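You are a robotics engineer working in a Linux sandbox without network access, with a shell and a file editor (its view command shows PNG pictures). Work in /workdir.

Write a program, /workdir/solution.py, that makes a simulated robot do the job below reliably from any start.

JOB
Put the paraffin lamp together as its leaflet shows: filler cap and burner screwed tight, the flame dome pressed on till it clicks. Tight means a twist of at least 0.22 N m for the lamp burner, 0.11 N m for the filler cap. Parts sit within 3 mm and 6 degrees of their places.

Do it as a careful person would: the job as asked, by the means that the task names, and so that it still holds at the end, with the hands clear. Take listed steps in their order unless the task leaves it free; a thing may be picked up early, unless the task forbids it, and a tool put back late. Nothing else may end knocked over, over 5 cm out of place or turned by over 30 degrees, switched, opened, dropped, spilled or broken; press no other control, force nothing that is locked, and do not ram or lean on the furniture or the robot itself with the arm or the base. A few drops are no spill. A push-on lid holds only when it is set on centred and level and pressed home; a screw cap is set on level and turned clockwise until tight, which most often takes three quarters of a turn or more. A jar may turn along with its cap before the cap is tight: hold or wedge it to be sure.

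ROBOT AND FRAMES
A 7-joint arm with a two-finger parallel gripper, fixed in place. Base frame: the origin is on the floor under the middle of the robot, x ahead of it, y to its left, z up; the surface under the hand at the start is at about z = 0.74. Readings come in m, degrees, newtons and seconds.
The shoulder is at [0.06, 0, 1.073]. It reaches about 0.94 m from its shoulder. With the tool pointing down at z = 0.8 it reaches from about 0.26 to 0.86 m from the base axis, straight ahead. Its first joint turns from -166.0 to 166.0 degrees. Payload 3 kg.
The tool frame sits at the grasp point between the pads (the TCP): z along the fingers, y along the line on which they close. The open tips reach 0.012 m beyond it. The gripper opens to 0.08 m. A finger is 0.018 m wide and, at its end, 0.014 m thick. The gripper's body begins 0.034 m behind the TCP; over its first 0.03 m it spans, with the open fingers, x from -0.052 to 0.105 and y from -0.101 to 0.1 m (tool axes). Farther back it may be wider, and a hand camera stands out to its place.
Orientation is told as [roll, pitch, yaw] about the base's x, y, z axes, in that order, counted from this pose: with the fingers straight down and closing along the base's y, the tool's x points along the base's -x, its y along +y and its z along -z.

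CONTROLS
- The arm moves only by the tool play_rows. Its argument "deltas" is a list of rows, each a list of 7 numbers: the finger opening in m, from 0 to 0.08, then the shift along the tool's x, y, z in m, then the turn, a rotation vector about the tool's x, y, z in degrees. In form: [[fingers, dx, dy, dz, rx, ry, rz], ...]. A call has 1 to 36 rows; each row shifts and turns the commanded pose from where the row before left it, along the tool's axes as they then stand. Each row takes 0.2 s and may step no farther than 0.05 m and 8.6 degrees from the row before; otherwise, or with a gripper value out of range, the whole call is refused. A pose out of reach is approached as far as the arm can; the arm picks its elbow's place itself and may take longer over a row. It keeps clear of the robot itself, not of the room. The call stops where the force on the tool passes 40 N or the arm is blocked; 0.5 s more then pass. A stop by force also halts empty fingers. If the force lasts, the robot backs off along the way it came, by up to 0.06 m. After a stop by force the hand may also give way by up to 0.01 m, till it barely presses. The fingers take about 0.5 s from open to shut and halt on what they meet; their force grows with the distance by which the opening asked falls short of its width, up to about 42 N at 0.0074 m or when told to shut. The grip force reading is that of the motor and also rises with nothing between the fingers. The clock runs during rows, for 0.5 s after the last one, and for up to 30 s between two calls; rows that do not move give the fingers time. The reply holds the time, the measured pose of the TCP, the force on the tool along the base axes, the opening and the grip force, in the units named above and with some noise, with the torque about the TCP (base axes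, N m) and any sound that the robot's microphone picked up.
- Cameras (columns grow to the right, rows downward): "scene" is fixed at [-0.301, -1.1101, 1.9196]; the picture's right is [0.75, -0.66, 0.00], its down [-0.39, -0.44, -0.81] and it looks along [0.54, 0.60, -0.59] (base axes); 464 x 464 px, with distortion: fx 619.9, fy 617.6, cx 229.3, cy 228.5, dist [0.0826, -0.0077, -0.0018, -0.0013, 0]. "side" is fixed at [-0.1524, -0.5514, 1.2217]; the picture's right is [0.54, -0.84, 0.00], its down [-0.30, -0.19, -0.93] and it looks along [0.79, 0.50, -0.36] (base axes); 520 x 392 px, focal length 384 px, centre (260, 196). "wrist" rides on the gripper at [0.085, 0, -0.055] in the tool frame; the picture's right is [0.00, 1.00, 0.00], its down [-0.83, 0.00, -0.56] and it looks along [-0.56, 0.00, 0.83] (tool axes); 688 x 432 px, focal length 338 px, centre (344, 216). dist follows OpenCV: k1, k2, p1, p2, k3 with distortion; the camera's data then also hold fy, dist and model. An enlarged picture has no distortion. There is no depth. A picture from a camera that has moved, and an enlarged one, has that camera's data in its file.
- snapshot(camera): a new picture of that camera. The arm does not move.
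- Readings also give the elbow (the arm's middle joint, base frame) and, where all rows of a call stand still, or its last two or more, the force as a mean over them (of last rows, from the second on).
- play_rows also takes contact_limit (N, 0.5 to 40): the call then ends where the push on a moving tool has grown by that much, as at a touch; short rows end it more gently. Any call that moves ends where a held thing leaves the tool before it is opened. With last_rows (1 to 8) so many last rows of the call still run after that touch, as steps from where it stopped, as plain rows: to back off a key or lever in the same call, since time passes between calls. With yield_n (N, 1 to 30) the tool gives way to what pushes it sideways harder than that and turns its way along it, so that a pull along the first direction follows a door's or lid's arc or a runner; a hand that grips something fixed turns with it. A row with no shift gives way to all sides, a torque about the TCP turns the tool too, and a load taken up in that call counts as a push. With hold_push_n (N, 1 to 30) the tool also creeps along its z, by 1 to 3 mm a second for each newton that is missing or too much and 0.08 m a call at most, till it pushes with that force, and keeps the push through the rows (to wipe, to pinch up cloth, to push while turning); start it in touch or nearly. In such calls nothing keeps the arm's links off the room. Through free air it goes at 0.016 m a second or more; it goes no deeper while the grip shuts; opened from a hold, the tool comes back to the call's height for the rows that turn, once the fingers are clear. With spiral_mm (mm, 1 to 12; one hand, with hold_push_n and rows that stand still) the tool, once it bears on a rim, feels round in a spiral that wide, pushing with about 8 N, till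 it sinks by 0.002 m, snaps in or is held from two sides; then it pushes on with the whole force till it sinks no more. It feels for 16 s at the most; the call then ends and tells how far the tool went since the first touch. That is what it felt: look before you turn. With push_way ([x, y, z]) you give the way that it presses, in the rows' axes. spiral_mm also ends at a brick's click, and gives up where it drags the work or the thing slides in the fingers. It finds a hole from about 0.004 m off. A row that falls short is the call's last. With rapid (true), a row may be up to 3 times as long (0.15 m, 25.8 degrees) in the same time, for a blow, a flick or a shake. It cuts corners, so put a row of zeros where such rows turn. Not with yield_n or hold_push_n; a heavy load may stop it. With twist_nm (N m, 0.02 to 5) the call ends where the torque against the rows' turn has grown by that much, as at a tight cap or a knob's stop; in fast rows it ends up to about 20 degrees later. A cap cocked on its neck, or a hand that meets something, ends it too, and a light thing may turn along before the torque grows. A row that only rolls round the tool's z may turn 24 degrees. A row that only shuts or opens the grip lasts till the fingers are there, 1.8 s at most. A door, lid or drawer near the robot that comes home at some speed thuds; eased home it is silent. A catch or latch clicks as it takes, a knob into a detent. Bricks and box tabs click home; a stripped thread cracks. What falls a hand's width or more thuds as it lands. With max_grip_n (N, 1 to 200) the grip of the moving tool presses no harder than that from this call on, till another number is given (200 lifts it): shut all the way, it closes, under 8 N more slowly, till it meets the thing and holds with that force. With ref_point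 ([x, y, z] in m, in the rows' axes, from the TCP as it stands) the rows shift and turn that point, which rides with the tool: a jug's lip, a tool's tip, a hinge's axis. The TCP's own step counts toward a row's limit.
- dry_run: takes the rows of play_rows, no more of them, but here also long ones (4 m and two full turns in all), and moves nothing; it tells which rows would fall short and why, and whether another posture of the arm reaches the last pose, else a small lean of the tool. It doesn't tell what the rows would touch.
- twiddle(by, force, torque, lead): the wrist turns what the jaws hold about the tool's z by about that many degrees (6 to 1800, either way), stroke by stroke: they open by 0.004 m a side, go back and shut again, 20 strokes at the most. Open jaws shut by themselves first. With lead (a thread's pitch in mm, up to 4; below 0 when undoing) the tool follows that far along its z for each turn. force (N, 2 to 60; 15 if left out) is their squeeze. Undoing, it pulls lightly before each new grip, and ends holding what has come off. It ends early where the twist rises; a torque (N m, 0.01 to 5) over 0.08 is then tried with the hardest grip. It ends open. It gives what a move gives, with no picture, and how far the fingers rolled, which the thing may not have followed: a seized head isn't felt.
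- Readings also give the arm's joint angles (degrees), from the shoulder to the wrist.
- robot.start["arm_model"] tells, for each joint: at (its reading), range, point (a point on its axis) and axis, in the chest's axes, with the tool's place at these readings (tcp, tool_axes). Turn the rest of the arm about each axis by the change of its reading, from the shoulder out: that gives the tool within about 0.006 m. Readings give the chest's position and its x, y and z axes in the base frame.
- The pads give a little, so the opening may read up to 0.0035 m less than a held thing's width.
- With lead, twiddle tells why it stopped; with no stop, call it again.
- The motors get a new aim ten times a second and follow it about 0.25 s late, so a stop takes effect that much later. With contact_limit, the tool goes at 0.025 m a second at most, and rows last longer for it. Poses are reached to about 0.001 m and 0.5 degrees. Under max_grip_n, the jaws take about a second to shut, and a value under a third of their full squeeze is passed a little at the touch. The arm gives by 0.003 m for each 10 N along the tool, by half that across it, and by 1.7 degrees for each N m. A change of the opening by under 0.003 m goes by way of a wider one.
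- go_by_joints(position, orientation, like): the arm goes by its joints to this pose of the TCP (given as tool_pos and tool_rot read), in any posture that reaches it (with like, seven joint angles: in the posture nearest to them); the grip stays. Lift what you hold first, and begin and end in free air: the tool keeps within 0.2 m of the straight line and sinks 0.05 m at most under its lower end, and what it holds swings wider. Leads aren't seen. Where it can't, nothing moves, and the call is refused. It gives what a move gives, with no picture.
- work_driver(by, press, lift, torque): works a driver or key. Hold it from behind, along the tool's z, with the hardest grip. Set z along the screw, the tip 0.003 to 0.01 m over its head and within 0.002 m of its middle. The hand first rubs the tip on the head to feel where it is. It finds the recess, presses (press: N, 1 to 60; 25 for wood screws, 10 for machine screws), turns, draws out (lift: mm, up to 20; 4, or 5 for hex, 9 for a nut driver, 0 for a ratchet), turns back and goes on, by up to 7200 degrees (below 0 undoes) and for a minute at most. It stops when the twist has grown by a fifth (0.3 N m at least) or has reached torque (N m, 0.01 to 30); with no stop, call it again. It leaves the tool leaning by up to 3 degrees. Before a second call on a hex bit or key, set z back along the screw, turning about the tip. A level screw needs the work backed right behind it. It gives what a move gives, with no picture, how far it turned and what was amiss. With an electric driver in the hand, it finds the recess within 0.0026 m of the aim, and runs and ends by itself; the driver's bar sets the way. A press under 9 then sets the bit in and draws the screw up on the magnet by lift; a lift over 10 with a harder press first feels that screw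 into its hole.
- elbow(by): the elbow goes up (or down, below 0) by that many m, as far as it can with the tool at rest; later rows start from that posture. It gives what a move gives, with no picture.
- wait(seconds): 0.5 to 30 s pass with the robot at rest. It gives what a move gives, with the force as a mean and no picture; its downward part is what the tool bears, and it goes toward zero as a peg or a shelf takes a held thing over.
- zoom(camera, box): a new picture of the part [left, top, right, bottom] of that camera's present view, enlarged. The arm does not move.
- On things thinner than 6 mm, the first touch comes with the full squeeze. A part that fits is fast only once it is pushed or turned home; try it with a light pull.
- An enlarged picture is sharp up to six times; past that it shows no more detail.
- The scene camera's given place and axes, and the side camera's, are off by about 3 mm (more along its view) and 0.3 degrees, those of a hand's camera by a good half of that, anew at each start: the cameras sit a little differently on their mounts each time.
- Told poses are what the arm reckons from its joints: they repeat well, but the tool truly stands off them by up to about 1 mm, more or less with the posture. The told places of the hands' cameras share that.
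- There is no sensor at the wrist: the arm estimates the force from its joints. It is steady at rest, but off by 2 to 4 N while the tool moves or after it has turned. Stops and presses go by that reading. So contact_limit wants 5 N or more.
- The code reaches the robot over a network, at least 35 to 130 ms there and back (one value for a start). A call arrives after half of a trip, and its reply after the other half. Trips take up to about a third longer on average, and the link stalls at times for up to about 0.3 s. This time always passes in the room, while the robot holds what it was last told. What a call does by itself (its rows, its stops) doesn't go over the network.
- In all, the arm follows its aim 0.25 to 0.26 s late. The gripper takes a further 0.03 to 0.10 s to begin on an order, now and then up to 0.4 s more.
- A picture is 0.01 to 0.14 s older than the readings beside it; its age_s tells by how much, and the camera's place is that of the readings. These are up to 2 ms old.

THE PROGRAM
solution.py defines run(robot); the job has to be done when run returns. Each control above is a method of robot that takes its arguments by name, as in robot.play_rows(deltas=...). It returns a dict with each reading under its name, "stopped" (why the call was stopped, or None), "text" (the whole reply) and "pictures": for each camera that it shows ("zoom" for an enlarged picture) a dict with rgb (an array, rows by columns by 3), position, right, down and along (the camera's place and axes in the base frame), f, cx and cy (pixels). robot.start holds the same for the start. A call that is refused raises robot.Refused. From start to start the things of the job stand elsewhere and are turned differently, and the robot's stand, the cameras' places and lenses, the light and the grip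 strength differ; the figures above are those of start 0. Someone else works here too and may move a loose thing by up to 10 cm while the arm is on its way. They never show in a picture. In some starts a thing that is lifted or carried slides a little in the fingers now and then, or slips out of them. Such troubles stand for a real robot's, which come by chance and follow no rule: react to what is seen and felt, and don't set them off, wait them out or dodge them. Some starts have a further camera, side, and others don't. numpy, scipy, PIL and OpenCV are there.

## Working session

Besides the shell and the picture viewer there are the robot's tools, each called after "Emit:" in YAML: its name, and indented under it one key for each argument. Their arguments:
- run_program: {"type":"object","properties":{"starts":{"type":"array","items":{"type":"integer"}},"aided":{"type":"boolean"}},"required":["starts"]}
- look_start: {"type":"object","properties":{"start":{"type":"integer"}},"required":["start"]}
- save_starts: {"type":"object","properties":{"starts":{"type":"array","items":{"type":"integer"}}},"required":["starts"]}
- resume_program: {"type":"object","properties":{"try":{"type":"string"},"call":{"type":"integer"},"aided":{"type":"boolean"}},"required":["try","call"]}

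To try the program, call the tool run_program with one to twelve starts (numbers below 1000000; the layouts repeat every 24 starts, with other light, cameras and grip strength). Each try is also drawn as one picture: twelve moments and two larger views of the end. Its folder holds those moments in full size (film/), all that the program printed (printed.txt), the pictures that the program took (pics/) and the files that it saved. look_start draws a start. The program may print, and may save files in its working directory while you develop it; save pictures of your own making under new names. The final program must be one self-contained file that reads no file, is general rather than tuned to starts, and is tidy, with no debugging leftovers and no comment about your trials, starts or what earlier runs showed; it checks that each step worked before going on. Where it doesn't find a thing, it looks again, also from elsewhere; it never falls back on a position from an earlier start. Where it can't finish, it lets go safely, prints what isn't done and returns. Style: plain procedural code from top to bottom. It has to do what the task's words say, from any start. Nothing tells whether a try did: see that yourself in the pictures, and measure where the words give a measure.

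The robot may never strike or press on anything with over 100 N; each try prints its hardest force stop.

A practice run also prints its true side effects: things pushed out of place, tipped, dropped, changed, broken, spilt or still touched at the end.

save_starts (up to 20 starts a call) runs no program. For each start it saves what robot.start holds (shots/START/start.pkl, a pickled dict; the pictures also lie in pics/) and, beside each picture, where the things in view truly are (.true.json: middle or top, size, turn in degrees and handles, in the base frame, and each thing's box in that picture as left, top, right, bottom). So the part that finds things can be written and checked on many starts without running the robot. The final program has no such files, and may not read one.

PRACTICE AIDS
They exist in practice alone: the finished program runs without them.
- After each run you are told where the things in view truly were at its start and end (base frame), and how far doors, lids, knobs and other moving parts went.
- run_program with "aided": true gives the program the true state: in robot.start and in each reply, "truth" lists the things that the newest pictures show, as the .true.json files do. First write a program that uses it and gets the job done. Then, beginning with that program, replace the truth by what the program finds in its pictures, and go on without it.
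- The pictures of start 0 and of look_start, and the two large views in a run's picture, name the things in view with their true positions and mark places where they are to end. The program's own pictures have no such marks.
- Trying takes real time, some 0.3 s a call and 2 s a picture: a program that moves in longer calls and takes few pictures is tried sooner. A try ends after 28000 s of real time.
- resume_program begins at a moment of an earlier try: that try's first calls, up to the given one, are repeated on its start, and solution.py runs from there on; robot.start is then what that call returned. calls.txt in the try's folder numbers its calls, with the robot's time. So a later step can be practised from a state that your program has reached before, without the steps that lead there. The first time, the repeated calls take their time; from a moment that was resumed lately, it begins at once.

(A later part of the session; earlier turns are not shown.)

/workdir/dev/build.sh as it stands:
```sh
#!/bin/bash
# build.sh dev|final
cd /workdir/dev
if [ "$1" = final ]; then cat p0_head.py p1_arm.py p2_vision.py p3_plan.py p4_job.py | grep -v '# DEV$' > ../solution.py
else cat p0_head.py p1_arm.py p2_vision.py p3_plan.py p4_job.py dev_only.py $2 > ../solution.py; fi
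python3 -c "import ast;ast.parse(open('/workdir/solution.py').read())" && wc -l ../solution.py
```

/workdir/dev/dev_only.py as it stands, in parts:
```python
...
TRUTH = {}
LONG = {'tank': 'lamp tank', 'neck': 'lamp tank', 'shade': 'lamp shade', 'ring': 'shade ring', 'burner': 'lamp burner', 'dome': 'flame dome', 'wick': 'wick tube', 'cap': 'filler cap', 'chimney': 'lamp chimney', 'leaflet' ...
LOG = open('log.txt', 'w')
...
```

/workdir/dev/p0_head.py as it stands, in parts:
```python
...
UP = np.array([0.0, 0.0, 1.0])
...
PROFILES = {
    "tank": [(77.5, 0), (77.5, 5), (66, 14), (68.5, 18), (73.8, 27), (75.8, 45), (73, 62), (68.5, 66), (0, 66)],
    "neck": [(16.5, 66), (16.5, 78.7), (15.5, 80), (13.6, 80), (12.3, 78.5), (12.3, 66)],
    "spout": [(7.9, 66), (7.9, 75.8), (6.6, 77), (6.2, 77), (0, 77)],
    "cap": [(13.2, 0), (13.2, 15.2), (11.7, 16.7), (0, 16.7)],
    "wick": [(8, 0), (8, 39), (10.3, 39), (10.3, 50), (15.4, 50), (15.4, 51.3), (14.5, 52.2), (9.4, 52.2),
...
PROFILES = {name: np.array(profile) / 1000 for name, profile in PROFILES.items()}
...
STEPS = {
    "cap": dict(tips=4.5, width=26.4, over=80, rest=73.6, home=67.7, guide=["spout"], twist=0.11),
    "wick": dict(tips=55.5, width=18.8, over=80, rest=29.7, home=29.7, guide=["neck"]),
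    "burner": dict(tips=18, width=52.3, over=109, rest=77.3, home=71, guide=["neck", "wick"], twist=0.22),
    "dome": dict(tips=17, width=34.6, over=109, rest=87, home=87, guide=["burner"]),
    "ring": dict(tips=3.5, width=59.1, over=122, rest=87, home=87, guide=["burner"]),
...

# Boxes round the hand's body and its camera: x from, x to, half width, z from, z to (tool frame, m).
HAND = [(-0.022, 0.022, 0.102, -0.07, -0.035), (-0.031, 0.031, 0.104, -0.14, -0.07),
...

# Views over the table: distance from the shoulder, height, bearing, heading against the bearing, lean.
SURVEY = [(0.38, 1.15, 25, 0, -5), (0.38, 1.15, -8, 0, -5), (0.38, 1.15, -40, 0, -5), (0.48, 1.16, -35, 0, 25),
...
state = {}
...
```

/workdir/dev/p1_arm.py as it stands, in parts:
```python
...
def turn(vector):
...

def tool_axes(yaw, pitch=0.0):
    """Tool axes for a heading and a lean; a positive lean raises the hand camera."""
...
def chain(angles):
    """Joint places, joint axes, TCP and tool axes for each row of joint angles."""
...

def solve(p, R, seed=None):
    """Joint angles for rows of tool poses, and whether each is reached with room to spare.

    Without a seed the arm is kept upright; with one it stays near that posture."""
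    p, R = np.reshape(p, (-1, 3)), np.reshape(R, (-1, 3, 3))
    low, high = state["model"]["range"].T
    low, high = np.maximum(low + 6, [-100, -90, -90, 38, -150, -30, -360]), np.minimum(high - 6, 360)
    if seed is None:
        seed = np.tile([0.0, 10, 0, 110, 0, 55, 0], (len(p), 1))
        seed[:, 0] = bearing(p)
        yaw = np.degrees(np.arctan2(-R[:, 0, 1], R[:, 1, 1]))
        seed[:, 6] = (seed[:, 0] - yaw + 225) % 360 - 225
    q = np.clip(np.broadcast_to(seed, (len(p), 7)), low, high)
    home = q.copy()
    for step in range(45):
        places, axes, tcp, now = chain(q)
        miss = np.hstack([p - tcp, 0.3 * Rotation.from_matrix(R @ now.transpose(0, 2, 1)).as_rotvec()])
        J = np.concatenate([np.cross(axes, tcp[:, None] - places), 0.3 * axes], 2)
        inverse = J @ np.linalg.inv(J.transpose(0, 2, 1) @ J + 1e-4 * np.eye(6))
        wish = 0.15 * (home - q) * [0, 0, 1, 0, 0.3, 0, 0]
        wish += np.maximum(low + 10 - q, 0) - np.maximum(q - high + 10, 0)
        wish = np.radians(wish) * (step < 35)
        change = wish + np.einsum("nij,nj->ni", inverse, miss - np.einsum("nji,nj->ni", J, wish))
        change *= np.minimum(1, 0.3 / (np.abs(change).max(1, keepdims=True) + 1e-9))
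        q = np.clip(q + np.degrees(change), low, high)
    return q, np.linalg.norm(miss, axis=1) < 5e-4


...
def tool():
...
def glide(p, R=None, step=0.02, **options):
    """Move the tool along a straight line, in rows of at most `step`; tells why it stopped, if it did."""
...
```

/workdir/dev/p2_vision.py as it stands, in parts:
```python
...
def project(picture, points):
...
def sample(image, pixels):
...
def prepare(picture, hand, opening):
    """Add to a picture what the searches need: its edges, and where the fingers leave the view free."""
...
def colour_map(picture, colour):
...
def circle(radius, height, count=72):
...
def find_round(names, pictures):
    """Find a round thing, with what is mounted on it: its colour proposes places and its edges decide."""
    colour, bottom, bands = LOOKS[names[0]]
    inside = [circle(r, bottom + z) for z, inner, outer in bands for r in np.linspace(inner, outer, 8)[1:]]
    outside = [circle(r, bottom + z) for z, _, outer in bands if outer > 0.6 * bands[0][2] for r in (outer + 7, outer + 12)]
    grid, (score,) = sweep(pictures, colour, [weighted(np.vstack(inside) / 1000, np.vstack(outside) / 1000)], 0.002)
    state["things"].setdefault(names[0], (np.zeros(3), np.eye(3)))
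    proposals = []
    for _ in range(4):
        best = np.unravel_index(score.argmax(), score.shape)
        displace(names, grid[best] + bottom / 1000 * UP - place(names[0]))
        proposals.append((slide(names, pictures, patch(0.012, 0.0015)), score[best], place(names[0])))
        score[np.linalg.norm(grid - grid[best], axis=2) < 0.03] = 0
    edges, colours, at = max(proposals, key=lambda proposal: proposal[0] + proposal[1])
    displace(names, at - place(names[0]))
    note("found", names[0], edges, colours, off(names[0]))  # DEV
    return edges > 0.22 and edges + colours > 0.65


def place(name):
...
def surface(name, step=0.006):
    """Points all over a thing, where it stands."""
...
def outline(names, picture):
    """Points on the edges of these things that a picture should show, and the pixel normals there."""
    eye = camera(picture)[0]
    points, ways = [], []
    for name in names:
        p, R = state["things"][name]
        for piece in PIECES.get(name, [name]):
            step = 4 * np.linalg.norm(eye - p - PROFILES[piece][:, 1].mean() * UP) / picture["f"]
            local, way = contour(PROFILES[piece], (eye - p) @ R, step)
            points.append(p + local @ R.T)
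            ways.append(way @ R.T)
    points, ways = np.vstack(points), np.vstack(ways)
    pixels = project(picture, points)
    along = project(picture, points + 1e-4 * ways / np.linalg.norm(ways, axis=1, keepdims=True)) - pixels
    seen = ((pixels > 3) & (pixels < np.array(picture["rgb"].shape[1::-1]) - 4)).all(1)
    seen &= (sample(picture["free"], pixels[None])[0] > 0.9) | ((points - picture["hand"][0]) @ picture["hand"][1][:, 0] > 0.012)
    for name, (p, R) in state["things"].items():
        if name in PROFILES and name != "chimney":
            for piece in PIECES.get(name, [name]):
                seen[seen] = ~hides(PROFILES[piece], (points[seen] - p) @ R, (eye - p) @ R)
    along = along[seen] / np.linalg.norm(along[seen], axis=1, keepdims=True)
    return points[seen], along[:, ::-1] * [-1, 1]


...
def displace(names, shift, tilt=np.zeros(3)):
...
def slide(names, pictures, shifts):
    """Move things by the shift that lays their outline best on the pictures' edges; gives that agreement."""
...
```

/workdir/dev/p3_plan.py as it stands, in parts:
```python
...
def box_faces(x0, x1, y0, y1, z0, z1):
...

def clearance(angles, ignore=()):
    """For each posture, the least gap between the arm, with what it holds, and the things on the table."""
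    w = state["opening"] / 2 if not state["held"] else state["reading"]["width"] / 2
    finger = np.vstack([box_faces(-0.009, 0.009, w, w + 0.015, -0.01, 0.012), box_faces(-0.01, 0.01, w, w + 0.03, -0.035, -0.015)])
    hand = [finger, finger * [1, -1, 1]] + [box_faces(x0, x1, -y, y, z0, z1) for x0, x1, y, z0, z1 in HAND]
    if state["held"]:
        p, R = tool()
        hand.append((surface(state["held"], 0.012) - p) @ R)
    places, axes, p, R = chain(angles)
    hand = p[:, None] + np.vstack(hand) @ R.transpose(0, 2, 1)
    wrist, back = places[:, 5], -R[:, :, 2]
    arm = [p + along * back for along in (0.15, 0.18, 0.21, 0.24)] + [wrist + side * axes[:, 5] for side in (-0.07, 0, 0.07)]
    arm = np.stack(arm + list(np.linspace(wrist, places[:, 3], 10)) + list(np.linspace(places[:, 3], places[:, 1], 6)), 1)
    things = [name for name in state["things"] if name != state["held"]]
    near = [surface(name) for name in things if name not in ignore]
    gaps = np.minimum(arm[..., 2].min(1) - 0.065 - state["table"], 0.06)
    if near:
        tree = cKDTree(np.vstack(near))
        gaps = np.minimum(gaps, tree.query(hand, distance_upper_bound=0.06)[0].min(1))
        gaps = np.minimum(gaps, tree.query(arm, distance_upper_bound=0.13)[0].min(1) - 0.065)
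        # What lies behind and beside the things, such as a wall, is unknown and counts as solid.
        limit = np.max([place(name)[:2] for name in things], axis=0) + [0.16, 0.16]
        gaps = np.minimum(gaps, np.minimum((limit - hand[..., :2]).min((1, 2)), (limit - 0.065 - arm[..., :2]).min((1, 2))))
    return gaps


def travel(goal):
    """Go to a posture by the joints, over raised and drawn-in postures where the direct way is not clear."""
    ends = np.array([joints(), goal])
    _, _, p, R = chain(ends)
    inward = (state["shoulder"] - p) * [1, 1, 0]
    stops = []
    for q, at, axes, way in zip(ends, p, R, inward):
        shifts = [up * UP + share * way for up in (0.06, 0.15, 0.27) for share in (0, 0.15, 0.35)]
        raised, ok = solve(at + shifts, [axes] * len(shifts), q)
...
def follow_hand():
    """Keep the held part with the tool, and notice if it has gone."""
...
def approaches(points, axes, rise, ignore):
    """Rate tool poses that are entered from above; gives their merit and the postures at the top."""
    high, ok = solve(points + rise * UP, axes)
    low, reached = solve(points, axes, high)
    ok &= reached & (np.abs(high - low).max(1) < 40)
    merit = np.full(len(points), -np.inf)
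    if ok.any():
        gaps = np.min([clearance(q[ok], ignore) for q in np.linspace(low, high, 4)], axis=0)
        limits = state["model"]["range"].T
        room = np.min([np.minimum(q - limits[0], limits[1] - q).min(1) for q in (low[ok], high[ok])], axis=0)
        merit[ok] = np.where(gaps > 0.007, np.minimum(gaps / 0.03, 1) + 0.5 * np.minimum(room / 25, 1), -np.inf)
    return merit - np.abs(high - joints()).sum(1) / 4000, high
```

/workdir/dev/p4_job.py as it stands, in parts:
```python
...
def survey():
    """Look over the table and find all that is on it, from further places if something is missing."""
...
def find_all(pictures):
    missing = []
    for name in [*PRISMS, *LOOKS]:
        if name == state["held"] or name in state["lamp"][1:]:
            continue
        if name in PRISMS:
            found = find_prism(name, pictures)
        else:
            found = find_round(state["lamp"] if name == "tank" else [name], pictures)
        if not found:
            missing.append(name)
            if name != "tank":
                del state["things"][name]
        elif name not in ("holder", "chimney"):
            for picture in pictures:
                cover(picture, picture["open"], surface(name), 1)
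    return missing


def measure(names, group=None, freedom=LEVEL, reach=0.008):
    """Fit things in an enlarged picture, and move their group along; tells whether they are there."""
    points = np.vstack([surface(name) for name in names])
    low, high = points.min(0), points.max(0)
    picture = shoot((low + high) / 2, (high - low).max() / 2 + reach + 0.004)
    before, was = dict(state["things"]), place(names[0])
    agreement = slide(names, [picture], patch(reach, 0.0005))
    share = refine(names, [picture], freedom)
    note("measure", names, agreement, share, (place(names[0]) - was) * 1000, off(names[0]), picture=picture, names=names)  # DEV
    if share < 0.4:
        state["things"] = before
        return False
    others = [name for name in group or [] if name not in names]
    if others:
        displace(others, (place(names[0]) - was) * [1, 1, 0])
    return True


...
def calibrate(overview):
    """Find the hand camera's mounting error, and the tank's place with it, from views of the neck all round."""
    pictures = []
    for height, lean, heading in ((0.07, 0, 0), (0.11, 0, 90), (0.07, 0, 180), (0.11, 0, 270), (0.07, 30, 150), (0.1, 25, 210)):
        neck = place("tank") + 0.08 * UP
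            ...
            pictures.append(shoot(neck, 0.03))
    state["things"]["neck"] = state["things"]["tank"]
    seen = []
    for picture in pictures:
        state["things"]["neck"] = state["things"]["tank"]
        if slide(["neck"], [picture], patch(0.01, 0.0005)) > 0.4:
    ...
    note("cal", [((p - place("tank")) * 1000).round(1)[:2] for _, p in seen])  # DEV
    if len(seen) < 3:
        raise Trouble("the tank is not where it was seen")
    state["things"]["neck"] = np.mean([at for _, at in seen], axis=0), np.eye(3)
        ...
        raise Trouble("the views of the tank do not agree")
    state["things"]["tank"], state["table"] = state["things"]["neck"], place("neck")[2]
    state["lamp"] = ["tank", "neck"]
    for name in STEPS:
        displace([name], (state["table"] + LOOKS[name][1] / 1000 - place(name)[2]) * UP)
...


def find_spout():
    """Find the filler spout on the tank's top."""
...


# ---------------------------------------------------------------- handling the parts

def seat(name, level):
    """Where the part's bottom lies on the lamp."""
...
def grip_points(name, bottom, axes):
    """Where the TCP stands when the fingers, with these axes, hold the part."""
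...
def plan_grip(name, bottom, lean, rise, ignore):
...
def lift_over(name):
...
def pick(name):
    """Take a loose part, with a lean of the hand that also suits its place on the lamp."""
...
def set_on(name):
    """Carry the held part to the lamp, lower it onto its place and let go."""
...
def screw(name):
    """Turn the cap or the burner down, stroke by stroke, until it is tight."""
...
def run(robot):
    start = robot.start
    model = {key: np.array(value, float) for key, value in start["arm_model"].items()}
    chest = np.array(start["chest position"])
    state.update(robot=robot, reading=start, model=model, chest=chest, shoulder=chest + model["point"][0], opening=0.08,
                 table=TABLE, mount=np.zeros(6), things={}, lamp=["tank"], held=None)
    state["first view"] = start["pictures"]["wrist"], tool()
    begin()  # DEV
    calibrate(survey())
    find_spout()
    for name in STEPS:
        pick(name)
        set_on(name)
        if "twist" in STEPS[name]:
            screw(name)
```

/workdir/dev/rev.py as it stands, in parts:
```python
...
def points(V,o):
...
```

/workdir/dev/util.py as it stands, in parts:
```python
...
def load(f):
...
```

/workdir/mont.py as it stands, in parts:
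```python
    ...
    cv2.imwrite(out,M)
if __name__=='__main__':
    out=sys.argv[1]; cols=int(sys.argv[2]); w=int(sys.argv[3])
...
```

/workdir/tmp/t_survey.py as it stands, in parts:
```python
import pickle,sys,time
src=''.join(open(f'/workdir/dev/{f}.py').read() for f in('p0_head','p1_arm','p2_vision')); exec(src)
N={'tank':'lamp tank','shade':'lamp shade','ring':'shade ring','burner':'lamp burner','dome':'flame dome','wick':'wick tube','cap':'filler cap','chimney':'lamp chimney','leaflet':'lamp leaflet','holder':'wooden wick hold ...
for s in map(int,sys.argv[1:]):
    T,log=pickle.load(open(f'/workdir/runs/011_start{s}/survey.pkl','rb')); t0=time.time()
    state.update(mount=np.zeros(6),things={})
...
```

View /workdir/tmp/a.png

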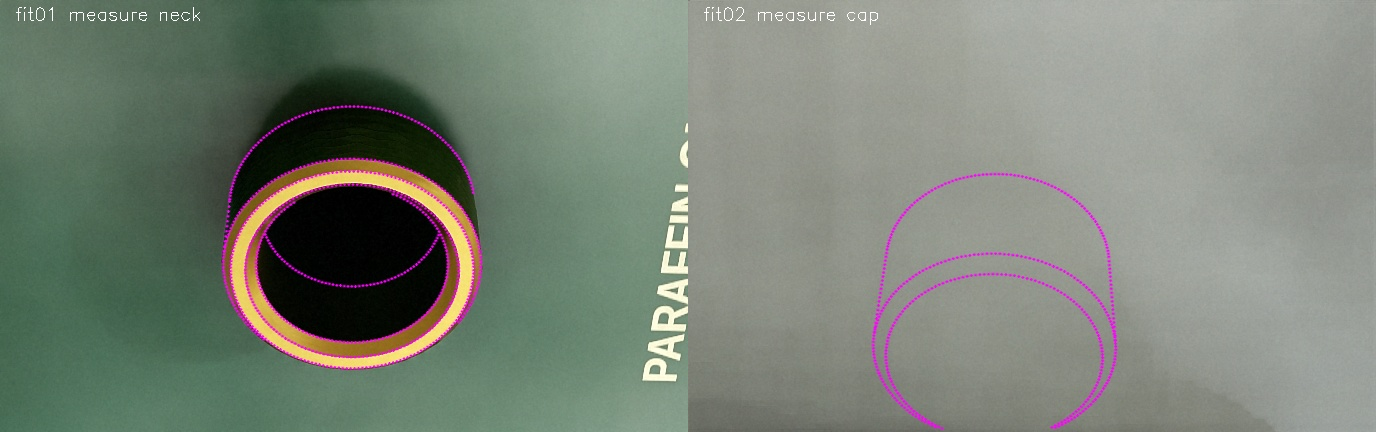

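```bash
cd /workdir; cat > tmp/t_plan.py <<'E'
import pickle,sys,time
def note(*a,**k): pass
src=''.join(open(f'/workdir/dev/{f}.py').read() for f in('p0_head','p1_arm','p2_vision','p3_plan','p4_job')); exec(src)
N={'tank':'lamp tank','shade':'lamp shade','ring':'shade ring','burner':'lamp burner','dome':'flame dome','wick':'wick tube','cap':'filler cap','chimney':'lamp chimney','holder':'wooden wick holder'}
LF={0:(.934,-.388,-104),1:(.994,-.352,-88),2:(.9,-.337,-91),3:(.902,-.456,-80),4:(.934,-.504,-90),5:(.953,-.129,-87),6:(1.062,-.18,-92),7:(.994,-.36,-88),8:(.764,-.346,-71),9:(1.038,-.364,-82),10:(.946,-.368,-90),11:(1.046,-.388,-94)}
def setup(s):
    st=pickle.load(open(f'/workdir/shots/{s}/start.pkl','rb')); T,_=pickle.load(open(f'/workdir/runs/011_start{s}/survey.pkl','rb'))
    m={k:np.array(v,float) for k,v in st['arm_model'].items()}; chest=np.array(st['chest position'])
    th={n:(np.array([*T[l]['centre'][:2],.74+(.044 if n=='burner' else 0)]),turn(np.radians(T[l]['yaw']*(n=='holder'))*UP)) for n,l in N.items()}
    th['leaflet']=np.array([*LF[s][:2],.74]),turn(np.radians(LF[s][2])*UP); th['neck']=th['tank']
    th['spout']=th['tank'][0]+turn(np.radians(T['lamp tank']['yaw'])*UP)@[.055,0,0],np.eye(3)
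    state.update(reading=st,model=m,chest=chest,shoulder=chest+m['point'][0],opening=.04,table=.74,things=th,lamp=['tank','neck','spout'],held=None)
if __name__=='__main__':
  for s in map(int,sys.argv[1:]):
    setup(s); t0=time.time(); out=f'{s}: '
    for name,step in STEPS.items():
        state['opening']=step['width']/1000+.018
        ignore = [name, "holder"] if name == "burner" else [name]
        rise = PROFILES[name][:, 1].max() - step["tips"] / 1000 + 0.045
        out+='\n  '+name[:4]
        for lean in (62, 70) if name == "shade" else (0, 15, 25, 35, -15):
            a=plan_grip(name, place(name), lean, rise, ignore)[0]; b=plan_grip(name, seat(name, "rest"), lean, lift_over(name), state["lamp"] + [name])[0]
            out+=f' {lean}:{a:.1f}/{b:.1f}'
            if min(a,b)>1.25: break
        state['things'][name]=seat(name,'home'),np.eye(3); state['lamp'].append(name)
    print(out.replace('\n  ',' |'),round(time.time()-t0))
E
python3 tmp/t_plan.py 0 1 2 3 4 5 6 7 8 9 10 11
```

```text
0:  |cap 0:1.4/1.4 |wick 0:1.5/1.4 |burn 0:1.5/1.4 |dome 0:1.5/1.4 |ring 0:1.5/1.4 |chim 0:-inf/1.4 15:-inf/1.4 25:1.4/1.4 |shad 62:1.4/1.4 3
1:  |cap 0:1.4/1.5 |wick 0:1.4/1.5 |burn 0:1.5/1.5 |dome 0:1.2/1.5 15:1.3/1.5 |ring 0:1.5/1.5 |chim 0:1.4/1.5 |shad 62:1.4/1.4 4
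2:  |cap 0:0.7/1.5 15:1.3/1.5 |wick 0:1.5/1.5 |burn 0:1.5/1.5 |dome 0:1.2/1.5 15:1.4/1.5 |ring 0:1.5/1.5 |chim 0:1.3/1.5 |shad 62:1.4/1.5 4
3:  |cap 0:1.3/1.5 |wick 0:1.5/1.5 |burn 0:1.5/1.5 |dome 0:1.5/1.5 |ring 0:1.5/1.5 |chim 0:1.5/1.5 |shad 62:1.4/1.5 5
4:  |cap 0:1.4/1.3 |wick 0:-inf/1.5 15:-inf/1.4 25:1.4/1.4 |burn 0:1.5/1.5 |dome 0:1.4/1.5 |ring 0:1.5/1.5 |chim 0:1.5/1.5 |shad 62:1.4/1.4 4
5:  |cap 0:0.7/1.5 15:0.4/1.5 25:-inf/1.4 35:-inf/1.4 -15:0.7/1.5 |wick 0:1.5/1.5 |burn 0:1.5/1.5 |dome 0:1.5/1.5 |ring 0:1.5/1.5 |chim 0:1.5/1.5 |shad 62:1.4/1.4 7
6:  |cap 0:1.4/1.5 |wick 0:1.4/1.5 |burn 0:1.5/1.5 |dome 0:-inf/1.5 15:-inf/1.5 25:-inf/1.5 35:-inf/1.5 -15:-inf/1.5 |ring 0:1.5/1.5 |chim 0:-inf/1.5 15:1.4/1.5 |shad 62:1.0/1.5 70:0.8/1.5 5
7:  |cap 0:1.5/1.5 |wick 0:1.5/1.5 |burn 0:1.4/1.5 |dome 0:-inf/1.5 15:-inf/1.5 25:0.8/1.5 35:-inf/1.5 -15:-inf/1.5 |ring 0:1.5/1.5 |chim 0:1.5/1.5 |shad 62:1.4/1.5 4
8:  |cap 0:1.0/1.5 15:0.7/1.5 25:-inf/1.5 35:-inf/1.5 -15:0.7/1.5 |wick 0:1.5/1.5 |burn 0:1.5/1.5 |dome 0:0.9/1.5 15:1.4/1.5 |ring 0:1.5/1.5 |chim 0:1.5/1.5 |shad 62:1.4/1.5 8
9:  |cap 0:-inf/1.5 15:-inf/1.5 25:-inf/1.4 35:-inf/1.4 -15:-inf/1.5 |wick 0:-inf/1.5 15:-inf/1.4 25:-inf/1.4 35:1.3/1.4 |burn 0:1.5/1.5 |dome 0:1.1/1.5 15:1.2/1.4 25:1.4/1.4 |ring 0:1.5/1.5 |chim 0:1.5/1.5 |shad 62:1.4/1.4 11
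10:  |cap 0:-inf/1.5 15:-inf/1.5 25:-inf/1.5 35:0.6/1.5 -15:-inf/1.5 |wick 0:1.4/1.5 |burn 0:1.5/1.5 |dome 0:1.5/1.5 |ring 0:1.5/1.5 |chim 0:-inf/1.5 15:1.4/1.5 |shad 62:1.4/1.5 8
11:  |cap 0:0.7/1.4 15:0.9/1.4 25:1.1/1.4 35:-inf/1.4 -15:0.9/1.4 |wick 0:1.5/1.5 |burn 0:1.4/1.5 |dome 0:-inf/1.5 15:-inf/1.4 25:1.4/1.4 |ring 0:1.5/1.5 |chim 0:1.5/1.5 |shad 62:1.4/1.4 10
```

```bash
cd /workdir; python3 - <<'E'
s=open('dev/p3_plan.py').read()
a=s.index('def clearance'); b=s.index('def travel')
s=s[:a]+'''def gap_to(names, points, reach):
    """For each row of points, the least distance to the surfaces of these things, up to `reach`."""
    if not names:
        return np.full(points.shape[:2], reach)
    tree = cKDTree(np.vstack([surface(name) for name in names]))
    return np.minimum(tree.query(points, distance_upper_bound=reach)[0], reach)


def clearance(angles, handled=()):
    """For each posture, the least gap between the arm, with what it holds, and the things on the table.

    The fingers may touch the things that are handled; the rest of the hand must only just miss those."""
    w = (state["reading"]["width"] if state["held"] else state["opening"]) / 2
    finger = np.vstack([box_faces(-0.009, 0.009, w, w + 0.015, -0.01, 0.012), box_faces(-0.01, 0.01, w, w + 0.03, -0.035, -0.015)])
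    front = [finger, finger * [1, -1, 1]]
    if state["held"]:
        front.append((surface(state["held"], 0.012) - tool()[0]) @ tool()[1])
    places, axes, p, R = chain(angles)
    front = p[:, None] + np.vstack(front) @ R.transpose(0, 2, 1)
    body = p[:, None] + np.vstack([box_faces(*box) for box in HAND]) @ R.transpose(0, 2, 1)
    wrist, elbow = places[:, 5], places[:, 3]
    arm = [p - back * R[:, :, 2] for back in (0.15, 0.18, 0.21, 0.24)] + [wrist + side * axes[:, 5] for side in (-0.07, 0, 0.07)]
    arm = np.stack([*arm, *np.linspace(wrist, elbow, 10), *np.linspace(elbow, places[:, 1], 6)], 1)
    radius = np.where(np.arange(arm.shape[1]) < 4, 0.052, 0.066)
    things = [name for name in state["things"] if name != state["held"]]
    gaps = [gap_to([name for name in things if name not in handled], np.hstack([front, body]), 0.05),
            gap_to(things, arm, 0.12) - radius, arm[..., 2] - radius - state["table"],
            np.where(gap_to([name for name in things if name in handled], body, 0.01) > 0.004, 1, 0),
            np.where(body[..., 2] > state["table"] + 0.006, 1, 0)]
    if things:
        # What lies behind and beside the things, such as a wall, is unknown and counts as solid.
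        limit = np.max([place(name)[:2] for name in things], axis=0) + 0.16
        gaps += [(limit - body[..., :2]).min(2), (limit - arm[..., :2]).min(2) - radius]
    return np.hstack(gaps).min(1)


'''+s[b:]
s=s.replace('''        limits = state["model"]["range"].T
        room = np.min([np.minimum(q - limits[0], limits[1] - q).min(1) for q in (low[ok], high[ok])], axis=0)
''','''        least, most = limits()
        room = np.min([np.minimum(q - least, most - q).min(1) for q in (low[ok], high[ok])], axis=0)
''').replace("0.5 * np.minimum(room / 25, 1)","0.5 * np.minimum(room / 20, 1)").replace("rise, ignore","rise, handled").replace("q[ok], ignore","q[ok], handled")
open('dev/p3_plan.py','w').write(s)
s=open('dev/p1_arm.py').read()
s=s.replace('''    low, high = state["model"]["range"].T
    low, high = np.maximum(low + 6, [-100, -90, -90, 38, -150, -30, -360]), np.minimum(high - 6, 360)
''','''    low, high = limits()
''').replace('''def solve(''','''def limits():
    """The joints' working ranges: off their ends, with the arm ahead and the elbow bent."""
    low, high = state["model"]["range"].T
    return np.maximum(low + 6, [-100, -90, -90, 38, -150, -30, -360]), high - 6


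def solve(''')
open('dev/p1_arm.py','w').write(s)
s=open('dev/p0_head.py').read()
a=s.index('# Boxes round'); b=s.index('# Views over')
s=s[:a]+'''# Boxes round the hand's body and its camera: from and to along the tool's x, y and z, in m.
HAND = [(-0.022, 0.022, -0.102, 0.102, -0.07, -0.035), (-0.031, 0.031, -0.104, 0.102, -0.11, -0.07),
        (-0.036, 0.036, -0.1, 0.092, -0.15, -0.11), (-0.053, -0.03, -0.035, 0.035, -0.08, -0.04),
        (0.03, 0.112, -0.015, 0.015, -0.1, -0.044)]

'''+s[b:]
open('dev/p0_head.py','w').write(s)
E
sed -i 's/else (0, 15, 25, 35, -15):/else (0, 15, 25, 35, 45, 55, -15):/' tmp/t_plan.py dev/p4_job.py
python3 tmp/t_plan.py 0 1 2 3 4 5 6 7 8 9 10 11 | sed 's/|[a-z]* 0:1.[3-5]\/1.[3-5] //g; s/-inf/X/g'
cat > tmp/t_spout.py <<'E'
import pickle,sys,time
def note(*a,**k): pass
def off(n): return ''
src=''.join(open(f'/workdir/dev/{f}.py').read() for f in('p0_head','p1_arm','p2_vision')); exec(src)
for s in range(12):
    T,log=pickle.load(open(f'/workdir/runs/011_start{s}/survey.pkl','rb'))
    state.update(mount=np.zeros(6),things={},table=.74)
    pics=[prepare(*l) for l in log]
    for p in pics: p['open']=p['free'].copy()
    find_round(['tank'],pics); 
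    ring=circle(.055,0,360)
    sc=[]
    br=sum(sample(colour_map(p,'brass')*p['free'],project(p,place('tank')+ring[:,None]+circle(.005,.073,12))).mean(1) for p in pics)
    state['things']['spout']=place('tank')+ring[0],np.eye(3)
    a=slide(['spout'],pics,ring-ring[0]); d=place('spout')-place('tank')
    t=T['lamp tank']['yaw']; far=np.abs((np.arange(360)-t+180)%360-180)>25
    state['things']['spout']=place('tank')+ring[0],np.eye(3)
    print(s,round(a,2),round(np.degrees(np.arctan2(d[1],d[0]))),t,round(slide(['spout'],pics,ring[far]-ring[0]),2),br.argmax(),br.max().round(2),br[far].max().round(2))
E
python3 tmp/t_spout.py
```

```text
0:  |chim 0:X/1.2 15:X/1.4 25:1.4/1.4 |shad 62:1.4/1.4 7
1:  |dome 0:1.0/1.5 15:1.3/1.5 |chim 0:1.2/1.5 15:1.4/1.5 |shad 62:1.4/1.4 7
2:  |cap 0:0.7/1.5 15:1.3/1.5 |dome 0:1.1/1.5 15:1.4/1.5 |shad 62:1.4/1.5 7
3:  |shad 62:1.4/1.5 5
4:  |cap 0:1.1/1.3 15:1.4/1.4 |wick 0:X/1.5 15:X/1.4 25:1.3/1.4 |shad 62:1.4/1.4 7
5:  |cap 0:0.7/1.5 15:0.3/1.5 25:X/1.4 35:X/1.4 45:X/1.4 55:X/1.4 -15:0.7/1.5 |shad 62:1.4/1.4 14
6:  |dome 0:X/1.5 15:X/1.5 25:X/1.5 35:X/1.5 45:X/1.5 55:X/1.5 -15:X/1.5 |chim 0:X/1.5 15:1.4/1.5 |shad 62:0.9/1.5 70:0.8/1.5 10
7:  |dome 0:X/1.5 15:X/1.5 25:0.7/1.5 35:X/1.5 45:X/1.5 55:X/1.5 -15:X/1.5 |shad 62:1.4/1.5 10
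8:  |cap 0:1.0/1.5 15:0.8/1.5 25:X/1.5 35:X/1.5 45:0.7/1.4 55:X/1.4 -15:0.7/1.5 |dome 0:0.9/1.5 15:1.4/1.5 |shad 62:1.4/1.5 16
9:  |cap 0:0.2/1.5 15:X/1.5 25:X/1.4 35:X/1.4 45:X/1.4 55:X/1.4 -15:X/1.5 |wick 0:X/1.5 15:X/1.4 25:X/1.4 35:1.1/1.4 45:1.0/1.4 55:0.4/1.4 -15:X/1.5 |dome 0:1.1/1.5 15:1.2/1.4 25:1.4/1.4 |shad 62:1.4/1.4 19
10:  |cap 0:X/1.5 15:X/1.5 25:X/1.5 35:0.5/1.5 45:X/1.5 55:X/1.4 -15:X/1.5 |chim 0:X/1.5 15:1.2/1.5 25:1.4/1.5 |shad 62:1.4/1.5 14
11:  |cap 0:0.7/1.4 15:0.9/1.4 25:0.7/1.4 35:X/1.4 45:X/1.4 55:X/1.4 -15:0.9/1.4 |dome 0:X/1.5 15:X/1.4 25:1.2/1.4 35:1.0/1.4 45:0.6/1.4 55:0.7/1.4 -15:X/1.5 |shad 62:1.4/1.4 18
0 0.31 -96 -95.0 0.1 265 3.33 0.68
1 0.44 179 179.0 0.05 180 4.98 0.48
2 0.42 171 171.0 0.07 172 5.3 0.43
3 0.37 -115 -116.0 0.06 244 4.52 0.16
4 0.44 86 86.0 0.06 89 4.38 0.0
5 0.45 2 1.0 0.09 1 4.94 0.5
6 0.48 -142 -141.0 0.08 220 4.73 0.22
7 0.33 -81 -78.0 0.09 279 3.68 0.41
8 0.42 -10 -9.0 0.08 351 5.13 0.42
9 0.38 180 180.0 0.04 179 3.42 0.18
10 0.35 -120 -123.0 0.08 237 5.27 0.52
11 0.25 10 10.0 0.06 10 2.83 0.21
```

```bash
cd /workdir; cat > tmp/t_why.py <<'E'
import sys; sys.argv=sys.argv[:1]+sys.argv[1:]; A=sys.argv[1:]; __name__='x'; exec(open('/workdir/tmp/t_plan.py').read())
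for s,name in zip(A[::2],A[1::2]):
    setup(int(s)); step=STEPS[name]; state['opening']=step['width']/1000+.018
    for n in STEPS:
        if n==name: break
        state['things'][n]=seat(n,'home'),np.eye(3)
    all_=dict(state['things']); print(s,name,place(name))
    for lean in (0,15,25,35,45,55,-15,-30):
        ys=np.arange(0,360,10); axes=np.array([tool_axes(y,lean) for y in ys]); P=grip_points(name,place(name),axes)
        hi,ok=solve(P+.06*UP,axes); lo,ok2=solve(P,axes,hi); ok&=ok2; out=''
        if ok.any():
            G={}
            far=max(all_,key=lambda n:all_[n][0][0])
            for n in all_:
                state['things']={n:all_[n],'spout':(np.array([2,2,0.]),np.eye(3))} if n!='spout' else {'neck':(np.array([2,2,0.]),np.eye(3))}
                G[n]=clearance(lo[ok],[name])
            state['things']=dict(all_); tot=clearance(lo[ok],[name])
            for i,y in enumerate(ys[ok]):
                out+=f" {y}:{tot[i]*1000:.0f}"+''.join(n[0] for n in G if G[n][i]<.008)[:3]
        print(lean,out)
E
python3 tmp/t_why.py 6 dome 10 cap 7 dome
```

```text
6 dome [ 0.915 -0.061  0.74 ]
0 
15 
25  150:1c 160:2c 170:2c 180:1c 190:1c 200:2c
35  130:-27c 140:-16c 150:-4c 160:1c 170:1c 180:0c 190:1c 200:2c
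45  130:-31c 140:-15tbc 150:-22tbw 160:-31tbw 170:-21tbw 180:-16tbw 190:-3tbc 200:2tbc
55  130:-20tbc 140:-25tbw 150:-46tbw 160:-62tsr 170:-49tsr 180:-49tsr 190:-39tsr
-15 
-30  0:1c 10:1c 20:2c 30:3c 320:-13c 330:-2c 340:2c 350:2c
10 cap [ 0.806 -0.438  0.74 ]
0 
15 
25 
35  120:2wl 130:2wl 140:9 150:1b 160:-9b 170:-12bh
45  110:-2tl 120:1twl 130:1twl 140:-4tbw 150:-29tbw 160:-46bwh 170:-43bwh
55  110:0tsr 120:0tsr 130:-11tsr 140:-30tsr 150:-56tsr 160:-65tsr
-15 
-30  310:0tsr 320:0tsr 330:0tsr 340:0tsr 350:0tsr
7 dome [ 0.837 -0.354  0.74 ]
0 
15 
25  120:1hl 130:2h 140:10 150:12 160:15 170:14 180:11
35  110:1hl 120:2h 130:2h 140:2h 150:4h 160:4h 170:5h 180:3h
45  110:2hl 120:2h 130:2h 140:2h 150:2h 160:1h 170:3h 180:-1h
55  110:1hl 120:1hl 130:1h 140:-8tsr 150:0tsr 160:0tsr 170:-1tsr 210:1h
-15 
-30  0:1h 10:2h 20:1h 300:3hl 310:2h 320:2h 330:1h 340:1h 350:2h
```

```bash
cd /workdir; python3 - <<'E'
s=open('dev/p4_job.py').read()
a=s.index('def find_spout'); b=s.index('# ---------------------------------------------------------------- handling')
s=s[:a]+s[b:]
s=s.replace('''        if not found:
            missing.append(name)
            if name != "tank":
                del state["things"][name]
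        elif''','''        if name == "tank":
            found = found and find_spout(pictures)
        if not found:
            missing.append(name)
            if name != "tank":
                del state["things"][name]
        elif''')
s=s.replace('''def measure(''','''def find_spout(pictures):
    """Find the filler spout, or the cap on it, as the patch of brass on the tank's top."""
    places = place("tank") + circle(0.055, 0, 360)
    points = places[:, None] + circle(0.005, 0.073, 12)
    brass = sum(sample(colour_map(picture, "brass") * picture["open"], project(picture, points)).mean(1) for picture in pictures)
    shift = places[brass.argmax()] - place("spout")
    displace([name for name in ("spout", "cap") if name in state["lamp"]], shift)
    return brass.max() > 0.12 * len(pictures)


def measure(''')
s=s.replace('''    state["things"]["neck"] = state["things"]["tank"]
    seen = []
''','''    seen = []
''').replace('''    if len(seen) < 3:
''','''    state["things"]["neck"] = state["things"]["tank"]
    if len(seen) < max(3, len(pictures) - 1):
''').replace('''    state["things"]["tank"], state["table"] = state["things"]["neck"], place("neck")[2]
    state["lamp"] = ["tank", "neck"]
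''','''    displace(["tank", "spout"], place("neck") - place("tank"))
    state["table"] = place("neck")[2]
''')
s=s.replace('''things={}, lamp=["tank"], held=None)''','''things={}, lamp=["tank", "neck", "spout"], held=None)''')
a=s.index('    calibrate(survey())')
s=s[:a]+'''    calibrate(survey())
    for name in STEPS:
        for attempt in range(4):
            try:
                if attempt:
                    glide(tool()[0] + 0.04 * UP, step=0.01)
                    follow_hand()
                    survey()
                if name not in state["lamp"]:
                    if state["held"] != name:
                        pick(name)
                    set_on(name)
                if "twist" in STEPS[name]:
                    screw(name)
                break
            except Trouble as trouble:
                note("TROUBLE", trouble)  # DEV
                print(trouble)
        else:
            return
'''
open('dev/p4_job.py','w').write(s)
s=open('dev/p2_vision.py').read()
s=s.replace('''    state["things"].setdefault(names[0], (np.zeros(3), np.eye(3)))
''','''    for name in names:
        state["things"].setdefault(name, (np.zeros(3), np.eye(3)))
''')
open('dev/p2_vision.py','w').write(s)
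E
dev/build.sh dev
```

```text
983 ../solution.py
```

Emit:
run_program:
  starts: [5]
  aided: true

```text
start 5: the program ran to its end; ended at 607 s after 443 calls; force stops 0; side effects: pl shade is still touched; picture: runs/013_start5/film.png
truly, at the start (base frame, m): lamp tank middle [0.673, 0.029, 0.78], turned 1.0 degrees; wick tube middle [0.57, -0.257, 0.78], turned 51.0 degrees; shade ring middle [0.472, 0.142, 0.746], turned 143.0 degrees; lamp chimney middle [0.686, 0.182, 0.807], turned 99.0 degrees; lamp shade middle [0.739, 0.387, 0.782], turned -171.0 degrees; filler cap middle [0.6, -0.091, 0.749], turned -82.0 degrees; lamp burner middle [0.687, -0.285, 0.799], turned -84.0 degrees; flame dome middle [0.53, -0.1, 0.757], turned 71.0 degrees
truly, at the end (base frame, m): lamp tank middle [0.675, 0.029, 0.78], turned 0.0 degrees; wick tube middle [0.675, 0.03, 0.809], turned 80.0 degrees; shade ring middle [0.675, 0.03, 0.833], turned 123.0 degrees; lamp chimney middle [0.674, 0.031, 0.894], turned 88.0 degrees; lamp shade middle [0.74, 0.387, 0.941], turned -171.0 degrees; filler cap middle [0.73, 0.03, 0.817], turned -65.0 degrees; lamp burner middle [0.675, 0.029, 0.826], turned -67.0 degrees; flame dome middle [0.675, 0.029, 0.844], turned 81.0 degrees
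there is no clear way for the arm
there is no clear way for the arm
there is no clear way for the arm
there is no clear way for the arm
```

```bash
cd /workdir; grep -v "found\|prism\|after cal" runs/013_start5/log.txt | cut -c1-170 | awk '!/travel 0.05|travel 0.04/' | tail -n +4
```

```text
37 t72 cal 0.926 [0.057 -0.095 1.16] [-0.186 -0.078 0.028] [0.673 0.029 0.74]
38 t75 pick cap ((0.74 0) (-inf 15) (-inf 25) (-inf 35) (-inf 45) (-inf 55) (-inf -15)) [-9.5 25.4 -0 127 -0 27.5 -79.5]
38 t75 travel 0.0356 0.032 (0 176 7)
46 t94 measure (cap) 0.647 0.902 [0.031 -1.1 0] err[ 1.  -0.1] fit01
52 t101 lower [0.169 -0.201 -0.257] (-0.8 0.2 1.2) None
54 t103 grip cap 0.0258 26.7 [-0.331 0.299 -0.357]
55 t103 inhand cap 0.422 0.918 [-1.3 -0.5 1.8] [-0.047 -0.416 -0] fit02
56 t104 travel 0.0292 0.0263 (8 28 0)
63 t113 inhand cap 0.268 0.924 [-1.4 -0.8 2.2] [-0.042 -0.402 -0.001] fit03
64 t113 measure (spout) 0.606 0.881 [0.055 0.31 0]  fit04
70 t120 lower [-0.1 0.2 3.4] (-0.4 -0.6 1.2) None
70 t120 set cap 0.4 err[0.4 0.4]
74 t123 measure (cap) 0.551 0.942 [0.725 0.584 -1.02] err[1.2 0.8] fit05
74 t123 placed cap [0.725 0.584 -1.02] [-0.119 -0.498]
74 t123 screw cap -195 105
74 t123 travel 0.0294 0.0264 (0 77 0)
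85 t137 lower [0.406 0.149 -0.357] (0.1 0.3 0) None
91 t146 stroke 200 [0.206 -0.051 -1.16] (-3.7 4.6 7.4) (-0.33 -0.14 0.02) None None
100 t161 stroke 398 [0.2 0 -3.1] (-9 6 9.7) (-0.06 -0.47 0.06) None None
109 t175 stroke 596 [0.1 -0.1 -3.5] (-2.5 4.9 10.1) (-0.08 0.01 -0.01) None None
118 t189 stroke 667 [0.5 0.2 -4.8] (-0.8 2.7 -0.2) (-0.28 -0.05 0.14) stopped in row 10: the torque grew by the amount asked; the commanded pose is now the measured one N
127 t207 stroke 864 [0.5 -0.3 -5.4] (-4.2 3.1 10.6) (-0.31 -0.17 0.07) None None
136 t220 stroke 974 [0.2 -0.1 -5.9] (-0.4 3.5 -0.2) (-0.09 0.13 0.17) stopped in row 14: the torque grew by the amount asked; the commanded pose is now the measured one N
140 t225 measure (cap) 0.501 0.905 [1.5 0.8 -0.5] err[1. 0.] fit06
140 t225 screwed cap [1.5 0.8 -0.5]
141 t227 pick wick ((1.48 0)) [-26.6 20.5 -0 123 -0 36.9 -36.6]
147 t233 measure (wick) 0.711 0.751 [-1.5 -0.6 0] err[0.5 0.4] fit07
153 t241 lower [0.13 -0.601 -0.257] (0.5 1.5 1) None
158 t246 grip wick 0.0183 26.9 [0.13 -0.301 0.143]
159 t246 inhand wick 0.537 0.694 [-1.8 0.6 2.9] [-0.308 0.007 0.001] fit08
167 t254 inhand wick 0.55 0.678 [-2.1 -0 2.5] [-0.164 -0.817 0.001] fit09
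168 t254 measure (neck) 0.704 0.92 [1.5 0.1 0] err[1.  0.3] fit10
174 t263 lower [0.54 -0.221 -1.3] (-0.6 0.3 1.3) None
179 t269 lower [0.8 -0 3.4] (0 -0.6 1.5) None
179 t269 set wick 0.402 err[0.7 0.3]
183 t273 measure (wick) 0.653 0.838 [1.13 0.08 -0.945] err[1.1 0.4] fit11
183 t273 placed wick [1.13 0.08 -0.945] [-0.064 0.005]
184 t274 pick burner ((1.48 0)) [-24.4 37.8 -0 93.9 -0 48.4 -34.4]
184 t274 travel 0.0382 0.0344 (7 26 0)
191 t283 measure (burner) 0.613 0.667 [0.135 -0.838 0] err[0.1 0.2] fit12
197 t290 lower [0.265 -0.462 0.143] (-0.4 0.1 3.3) None
202 t294 grip burner 0.0528 26.9 [0.365 0.538 -0.057]
203 t294 inhand burner 0.606 0.812 [-0.1 0.2 2.2] [-0.186 -0.288 0] fit13
210 t304 inhand burner 0.577 0.799 [-0.1 -0.1 2.2] [-0.033 -0.337 0] fit14
211 t304 measure (neck wick) 0.669 0.752 [0.179 0.003 0] err[1.2 0.4] fit15
217 t311 lower [0.021 -0.108 -0.003] (-1.1 0.3 0.5) None
219 t315 lower [-0.4 0.4 3.1] (-1 -0.7 0.5) None
219 t315 set burner 0.0972 err[0.9 0.8]
223 t318 measure (burner) 0.458 0.817 [-0.2 -0.1 -1.6] err[1.  0.2] fit16
223 t318 placed burner [-0.2 -0.1 -1.6] [-0.044 -0.028]
223 t318 screw burner -195 105
223 t318 travel 0.0296 0.0267 (0 118 0)
235 t333 lower [0.527 0.348 -0.057] (2 0.2 2) None
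241 t342 stroke 200 [-0.4 -1.5 -2.1] (-4.9 -1.1 8.1) (-0.12 -0.18 -0.04) None None
250 t358 stroke 399 [-0.7 -0.2 -3.7] (-6.3 0.6 7.6) (-0.16 -0.12 -0.14) None None
259 t372 stroke 598 [-1.2 0.5 -3.4] (-6.7 2.4 6.2) (-0.02 -0.19 -0.05) None None
268 t387 stroke 798 [-0.8 0.6 -4.9] (-7 4 8.1) (-0.28 -0.24 -0.02) None None
277 t402 stroke 995 [0.1 -1.2 -5.5] (-5.8 1 5.9) (-0.18 -0.11 0.09) None None
286 t412 stroke 1.02e+03 [0 -0.9 -6] (-0.1 1.2 -0.4) (-0.25 -0.16 -0.14) stopped in row 3: the torque grew by the amount asked; the commanded pose is now the measured one
290 t417 measure (burner) 0.503 0.824 [-0.067 0.365 -1.05] err[0.1 0.7] fit17
290 t417 screwed burner [-0.067 0.365 -1.05]
291 t418 pick dome ((1.47 0)) [-11.9 15.3 -0 141 -0 24 -102]
298 t425 measure (dome) 0.536 0.671 [-1.5 -1.4 0] err[ 0.5 -0.4] fit18
303 t432 lower [0.713 -0.105 -0.157] (-0.3 0.7 0.8) None
308 t436 grip dome 0.0342 26.8 [-0.387 0.395 -0.057]
309 t436 inhand dome 0.436 0.924 [-1.6 -0.6 2] [0.121 -0.425 -0] fit19
317 t444 inhand dome 0.498 0.932 [-1.1 -0.5 2.1] [0.091 -0.511 0] fit20
318 t444 measure (burner) 0.699 0.801 [0.137 0.469 0] err[0.2 1.2] fit21
324 t451 lower [-0.123 -0.611 -0.7] (0.4 2.3 0.3) None
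329 t457 HEARD snap play_rows
329 t457 lower [-0.3 -0.9 3] (-8.9 -6.4 10.2) snap
329 t457 set dome 0.000396 err[-0.2 -1. ]
331 t459 HEARD pop play_rows
333 t461 measure (dome) 0.542 0.881 [0.1 0.1 -1.8] err[0.4 0.9] fit22
333 t461 placed dome [0.1 0.1 -1.8] [0.038 -0.136]
334 t462 pick ring ((1.47 0)) [18.8 14.4 -0 148 -0 17.2 -101]
334 t462 travel 0.0388 0.0349 (19 28 0)
341 t470 measure (ring) 0.692 0.449 [-3.1 0.5 0] err[0.4 0. ] fit23
347 t477 lower [0.455 0.287 0.843] (0 -0.8 -0.1) None
352 t481 grip ring 0.0589 26.9 [0.155 -0.113 0.243]
353 t481 inhand ring 0.492 0.628 [-0 -0.7 1.6] [-0.115 0.095 -0] fit24
361 t490 inhand ring 0.621 0.728 [-0.7 -0.5 1.6] [-0.032 -0.37 -0] fit25
362 t490 measure (burner) 0.65 0.796 [-0.166 -0.099 0] err[0.1 1.1] fit26
368 t498 lower [0.121 0.478 0.6] (0.4 1.2 0.4) None
373 t504 lower [-0.5 0.4 2.9] (0.7 -0.9 2.3) None
373 t504 set ring -0.0999 err[-0.4  0.1]
377 t508 measure (ring) 0.677 0.732 [0.3 1.1 -1.5] err[0.5 0.8] fit27
377 t508 placed ring [0.3 1.1 -1.5] [-0.072 -0.275]
378 t509 pick chimney ((1.49 0)) [16.1 26.7 -0 103 -0 50.7 -93.9]
378 t509 travel 0.026 0.0234 (0 14 0)
384 t516 measure (chimney) 0.514 0.458 [-0.341 -0.176 0] err[ 1.2 -0.7] fit28
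390 t524 lower [-0.759 -0.324 -0.257] (-1 -0.6 1.9) None
395 t528 grip chimney 0.0365 26.9 [0.341 -0.124 0.343]
396 t528 inhand chimney 0.377 0.774 [-1.6 -0.9 2.4] [-0.204 -0.256 0] fit29
397 t530 travel 0.0202 0.0181 (0 17 7)
404 t536 inhand chimney 0.36 0.762 [-1.4 -0.9 2.1] [-0.184 -0.122 0] fit30
405 t536 measure (burner dome) 0.504 0.624 [-0.031 1.11 0] err[0.  2.2] fit31
411 t543 lower [0.508 -0.285 0.001] (2.4 0.1 -0.3) None
416 t549 lower [0.1 -0.3 2.6] (-1.6 0.5 1.5) None
416 t549 set chimney -0.399 err[-0.3 -1. ]
420 t553 measure (chimney) 0.552 0.804 [0.6 -1.8 -1.5] err[ 1.7 -1.9] fit32
420 t553 placed chimney [0.6 -1.8 -1.5] [-0.141 0.707]
421 t554 pick shade ((0.91 62)) [49.9 47.7 -21.1 88.5 -88.8 28.7 -52]
421 t554 travel 0.0317 0.0309 (7 77 19)
427 t563 measure (shade) 0.808 0.804 [0.35 0.302 0] err[ 1.4 -0.2] fit33
433 t570 lower [-0.042 0.438 0.863] (0.3 0.2 1.5) None
438 t575 grip shade 0.0503 26.8 [-0.342 -0.562 -0.137]
439 t575 inhand shade 0.846 0.955 [-1.4 -0.2 0.8] [0.019 -0.152 0] fit34
440 t576 travel -0.319 -0.287 (0 138 0)
440 t576 TROUBLE there is no clear way for the arm
441 t588 travel -0.318 -0.286 (0 88 0)
441 t588 TROUBLE there is no clear way for the arm
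442 t598 travel -0.319 -0.287 (0 86 0)
442 t598 TROUBLE there is no clear way for the arm
443 t607 travel -0.318 -0.286 (0 83 0)
443 t607 TROUBLE there is no clear way for the arm
```

```bash
cd /workdir; python3 mont.py tmp/a.png 5 412 runs/013_start5/fit{01,03,04,05,07,09,10,11,12,14,15,17,18,20,21,23,25,26,27,28,30,31,32,33,34}.jpg
```

```text
(no output)
```

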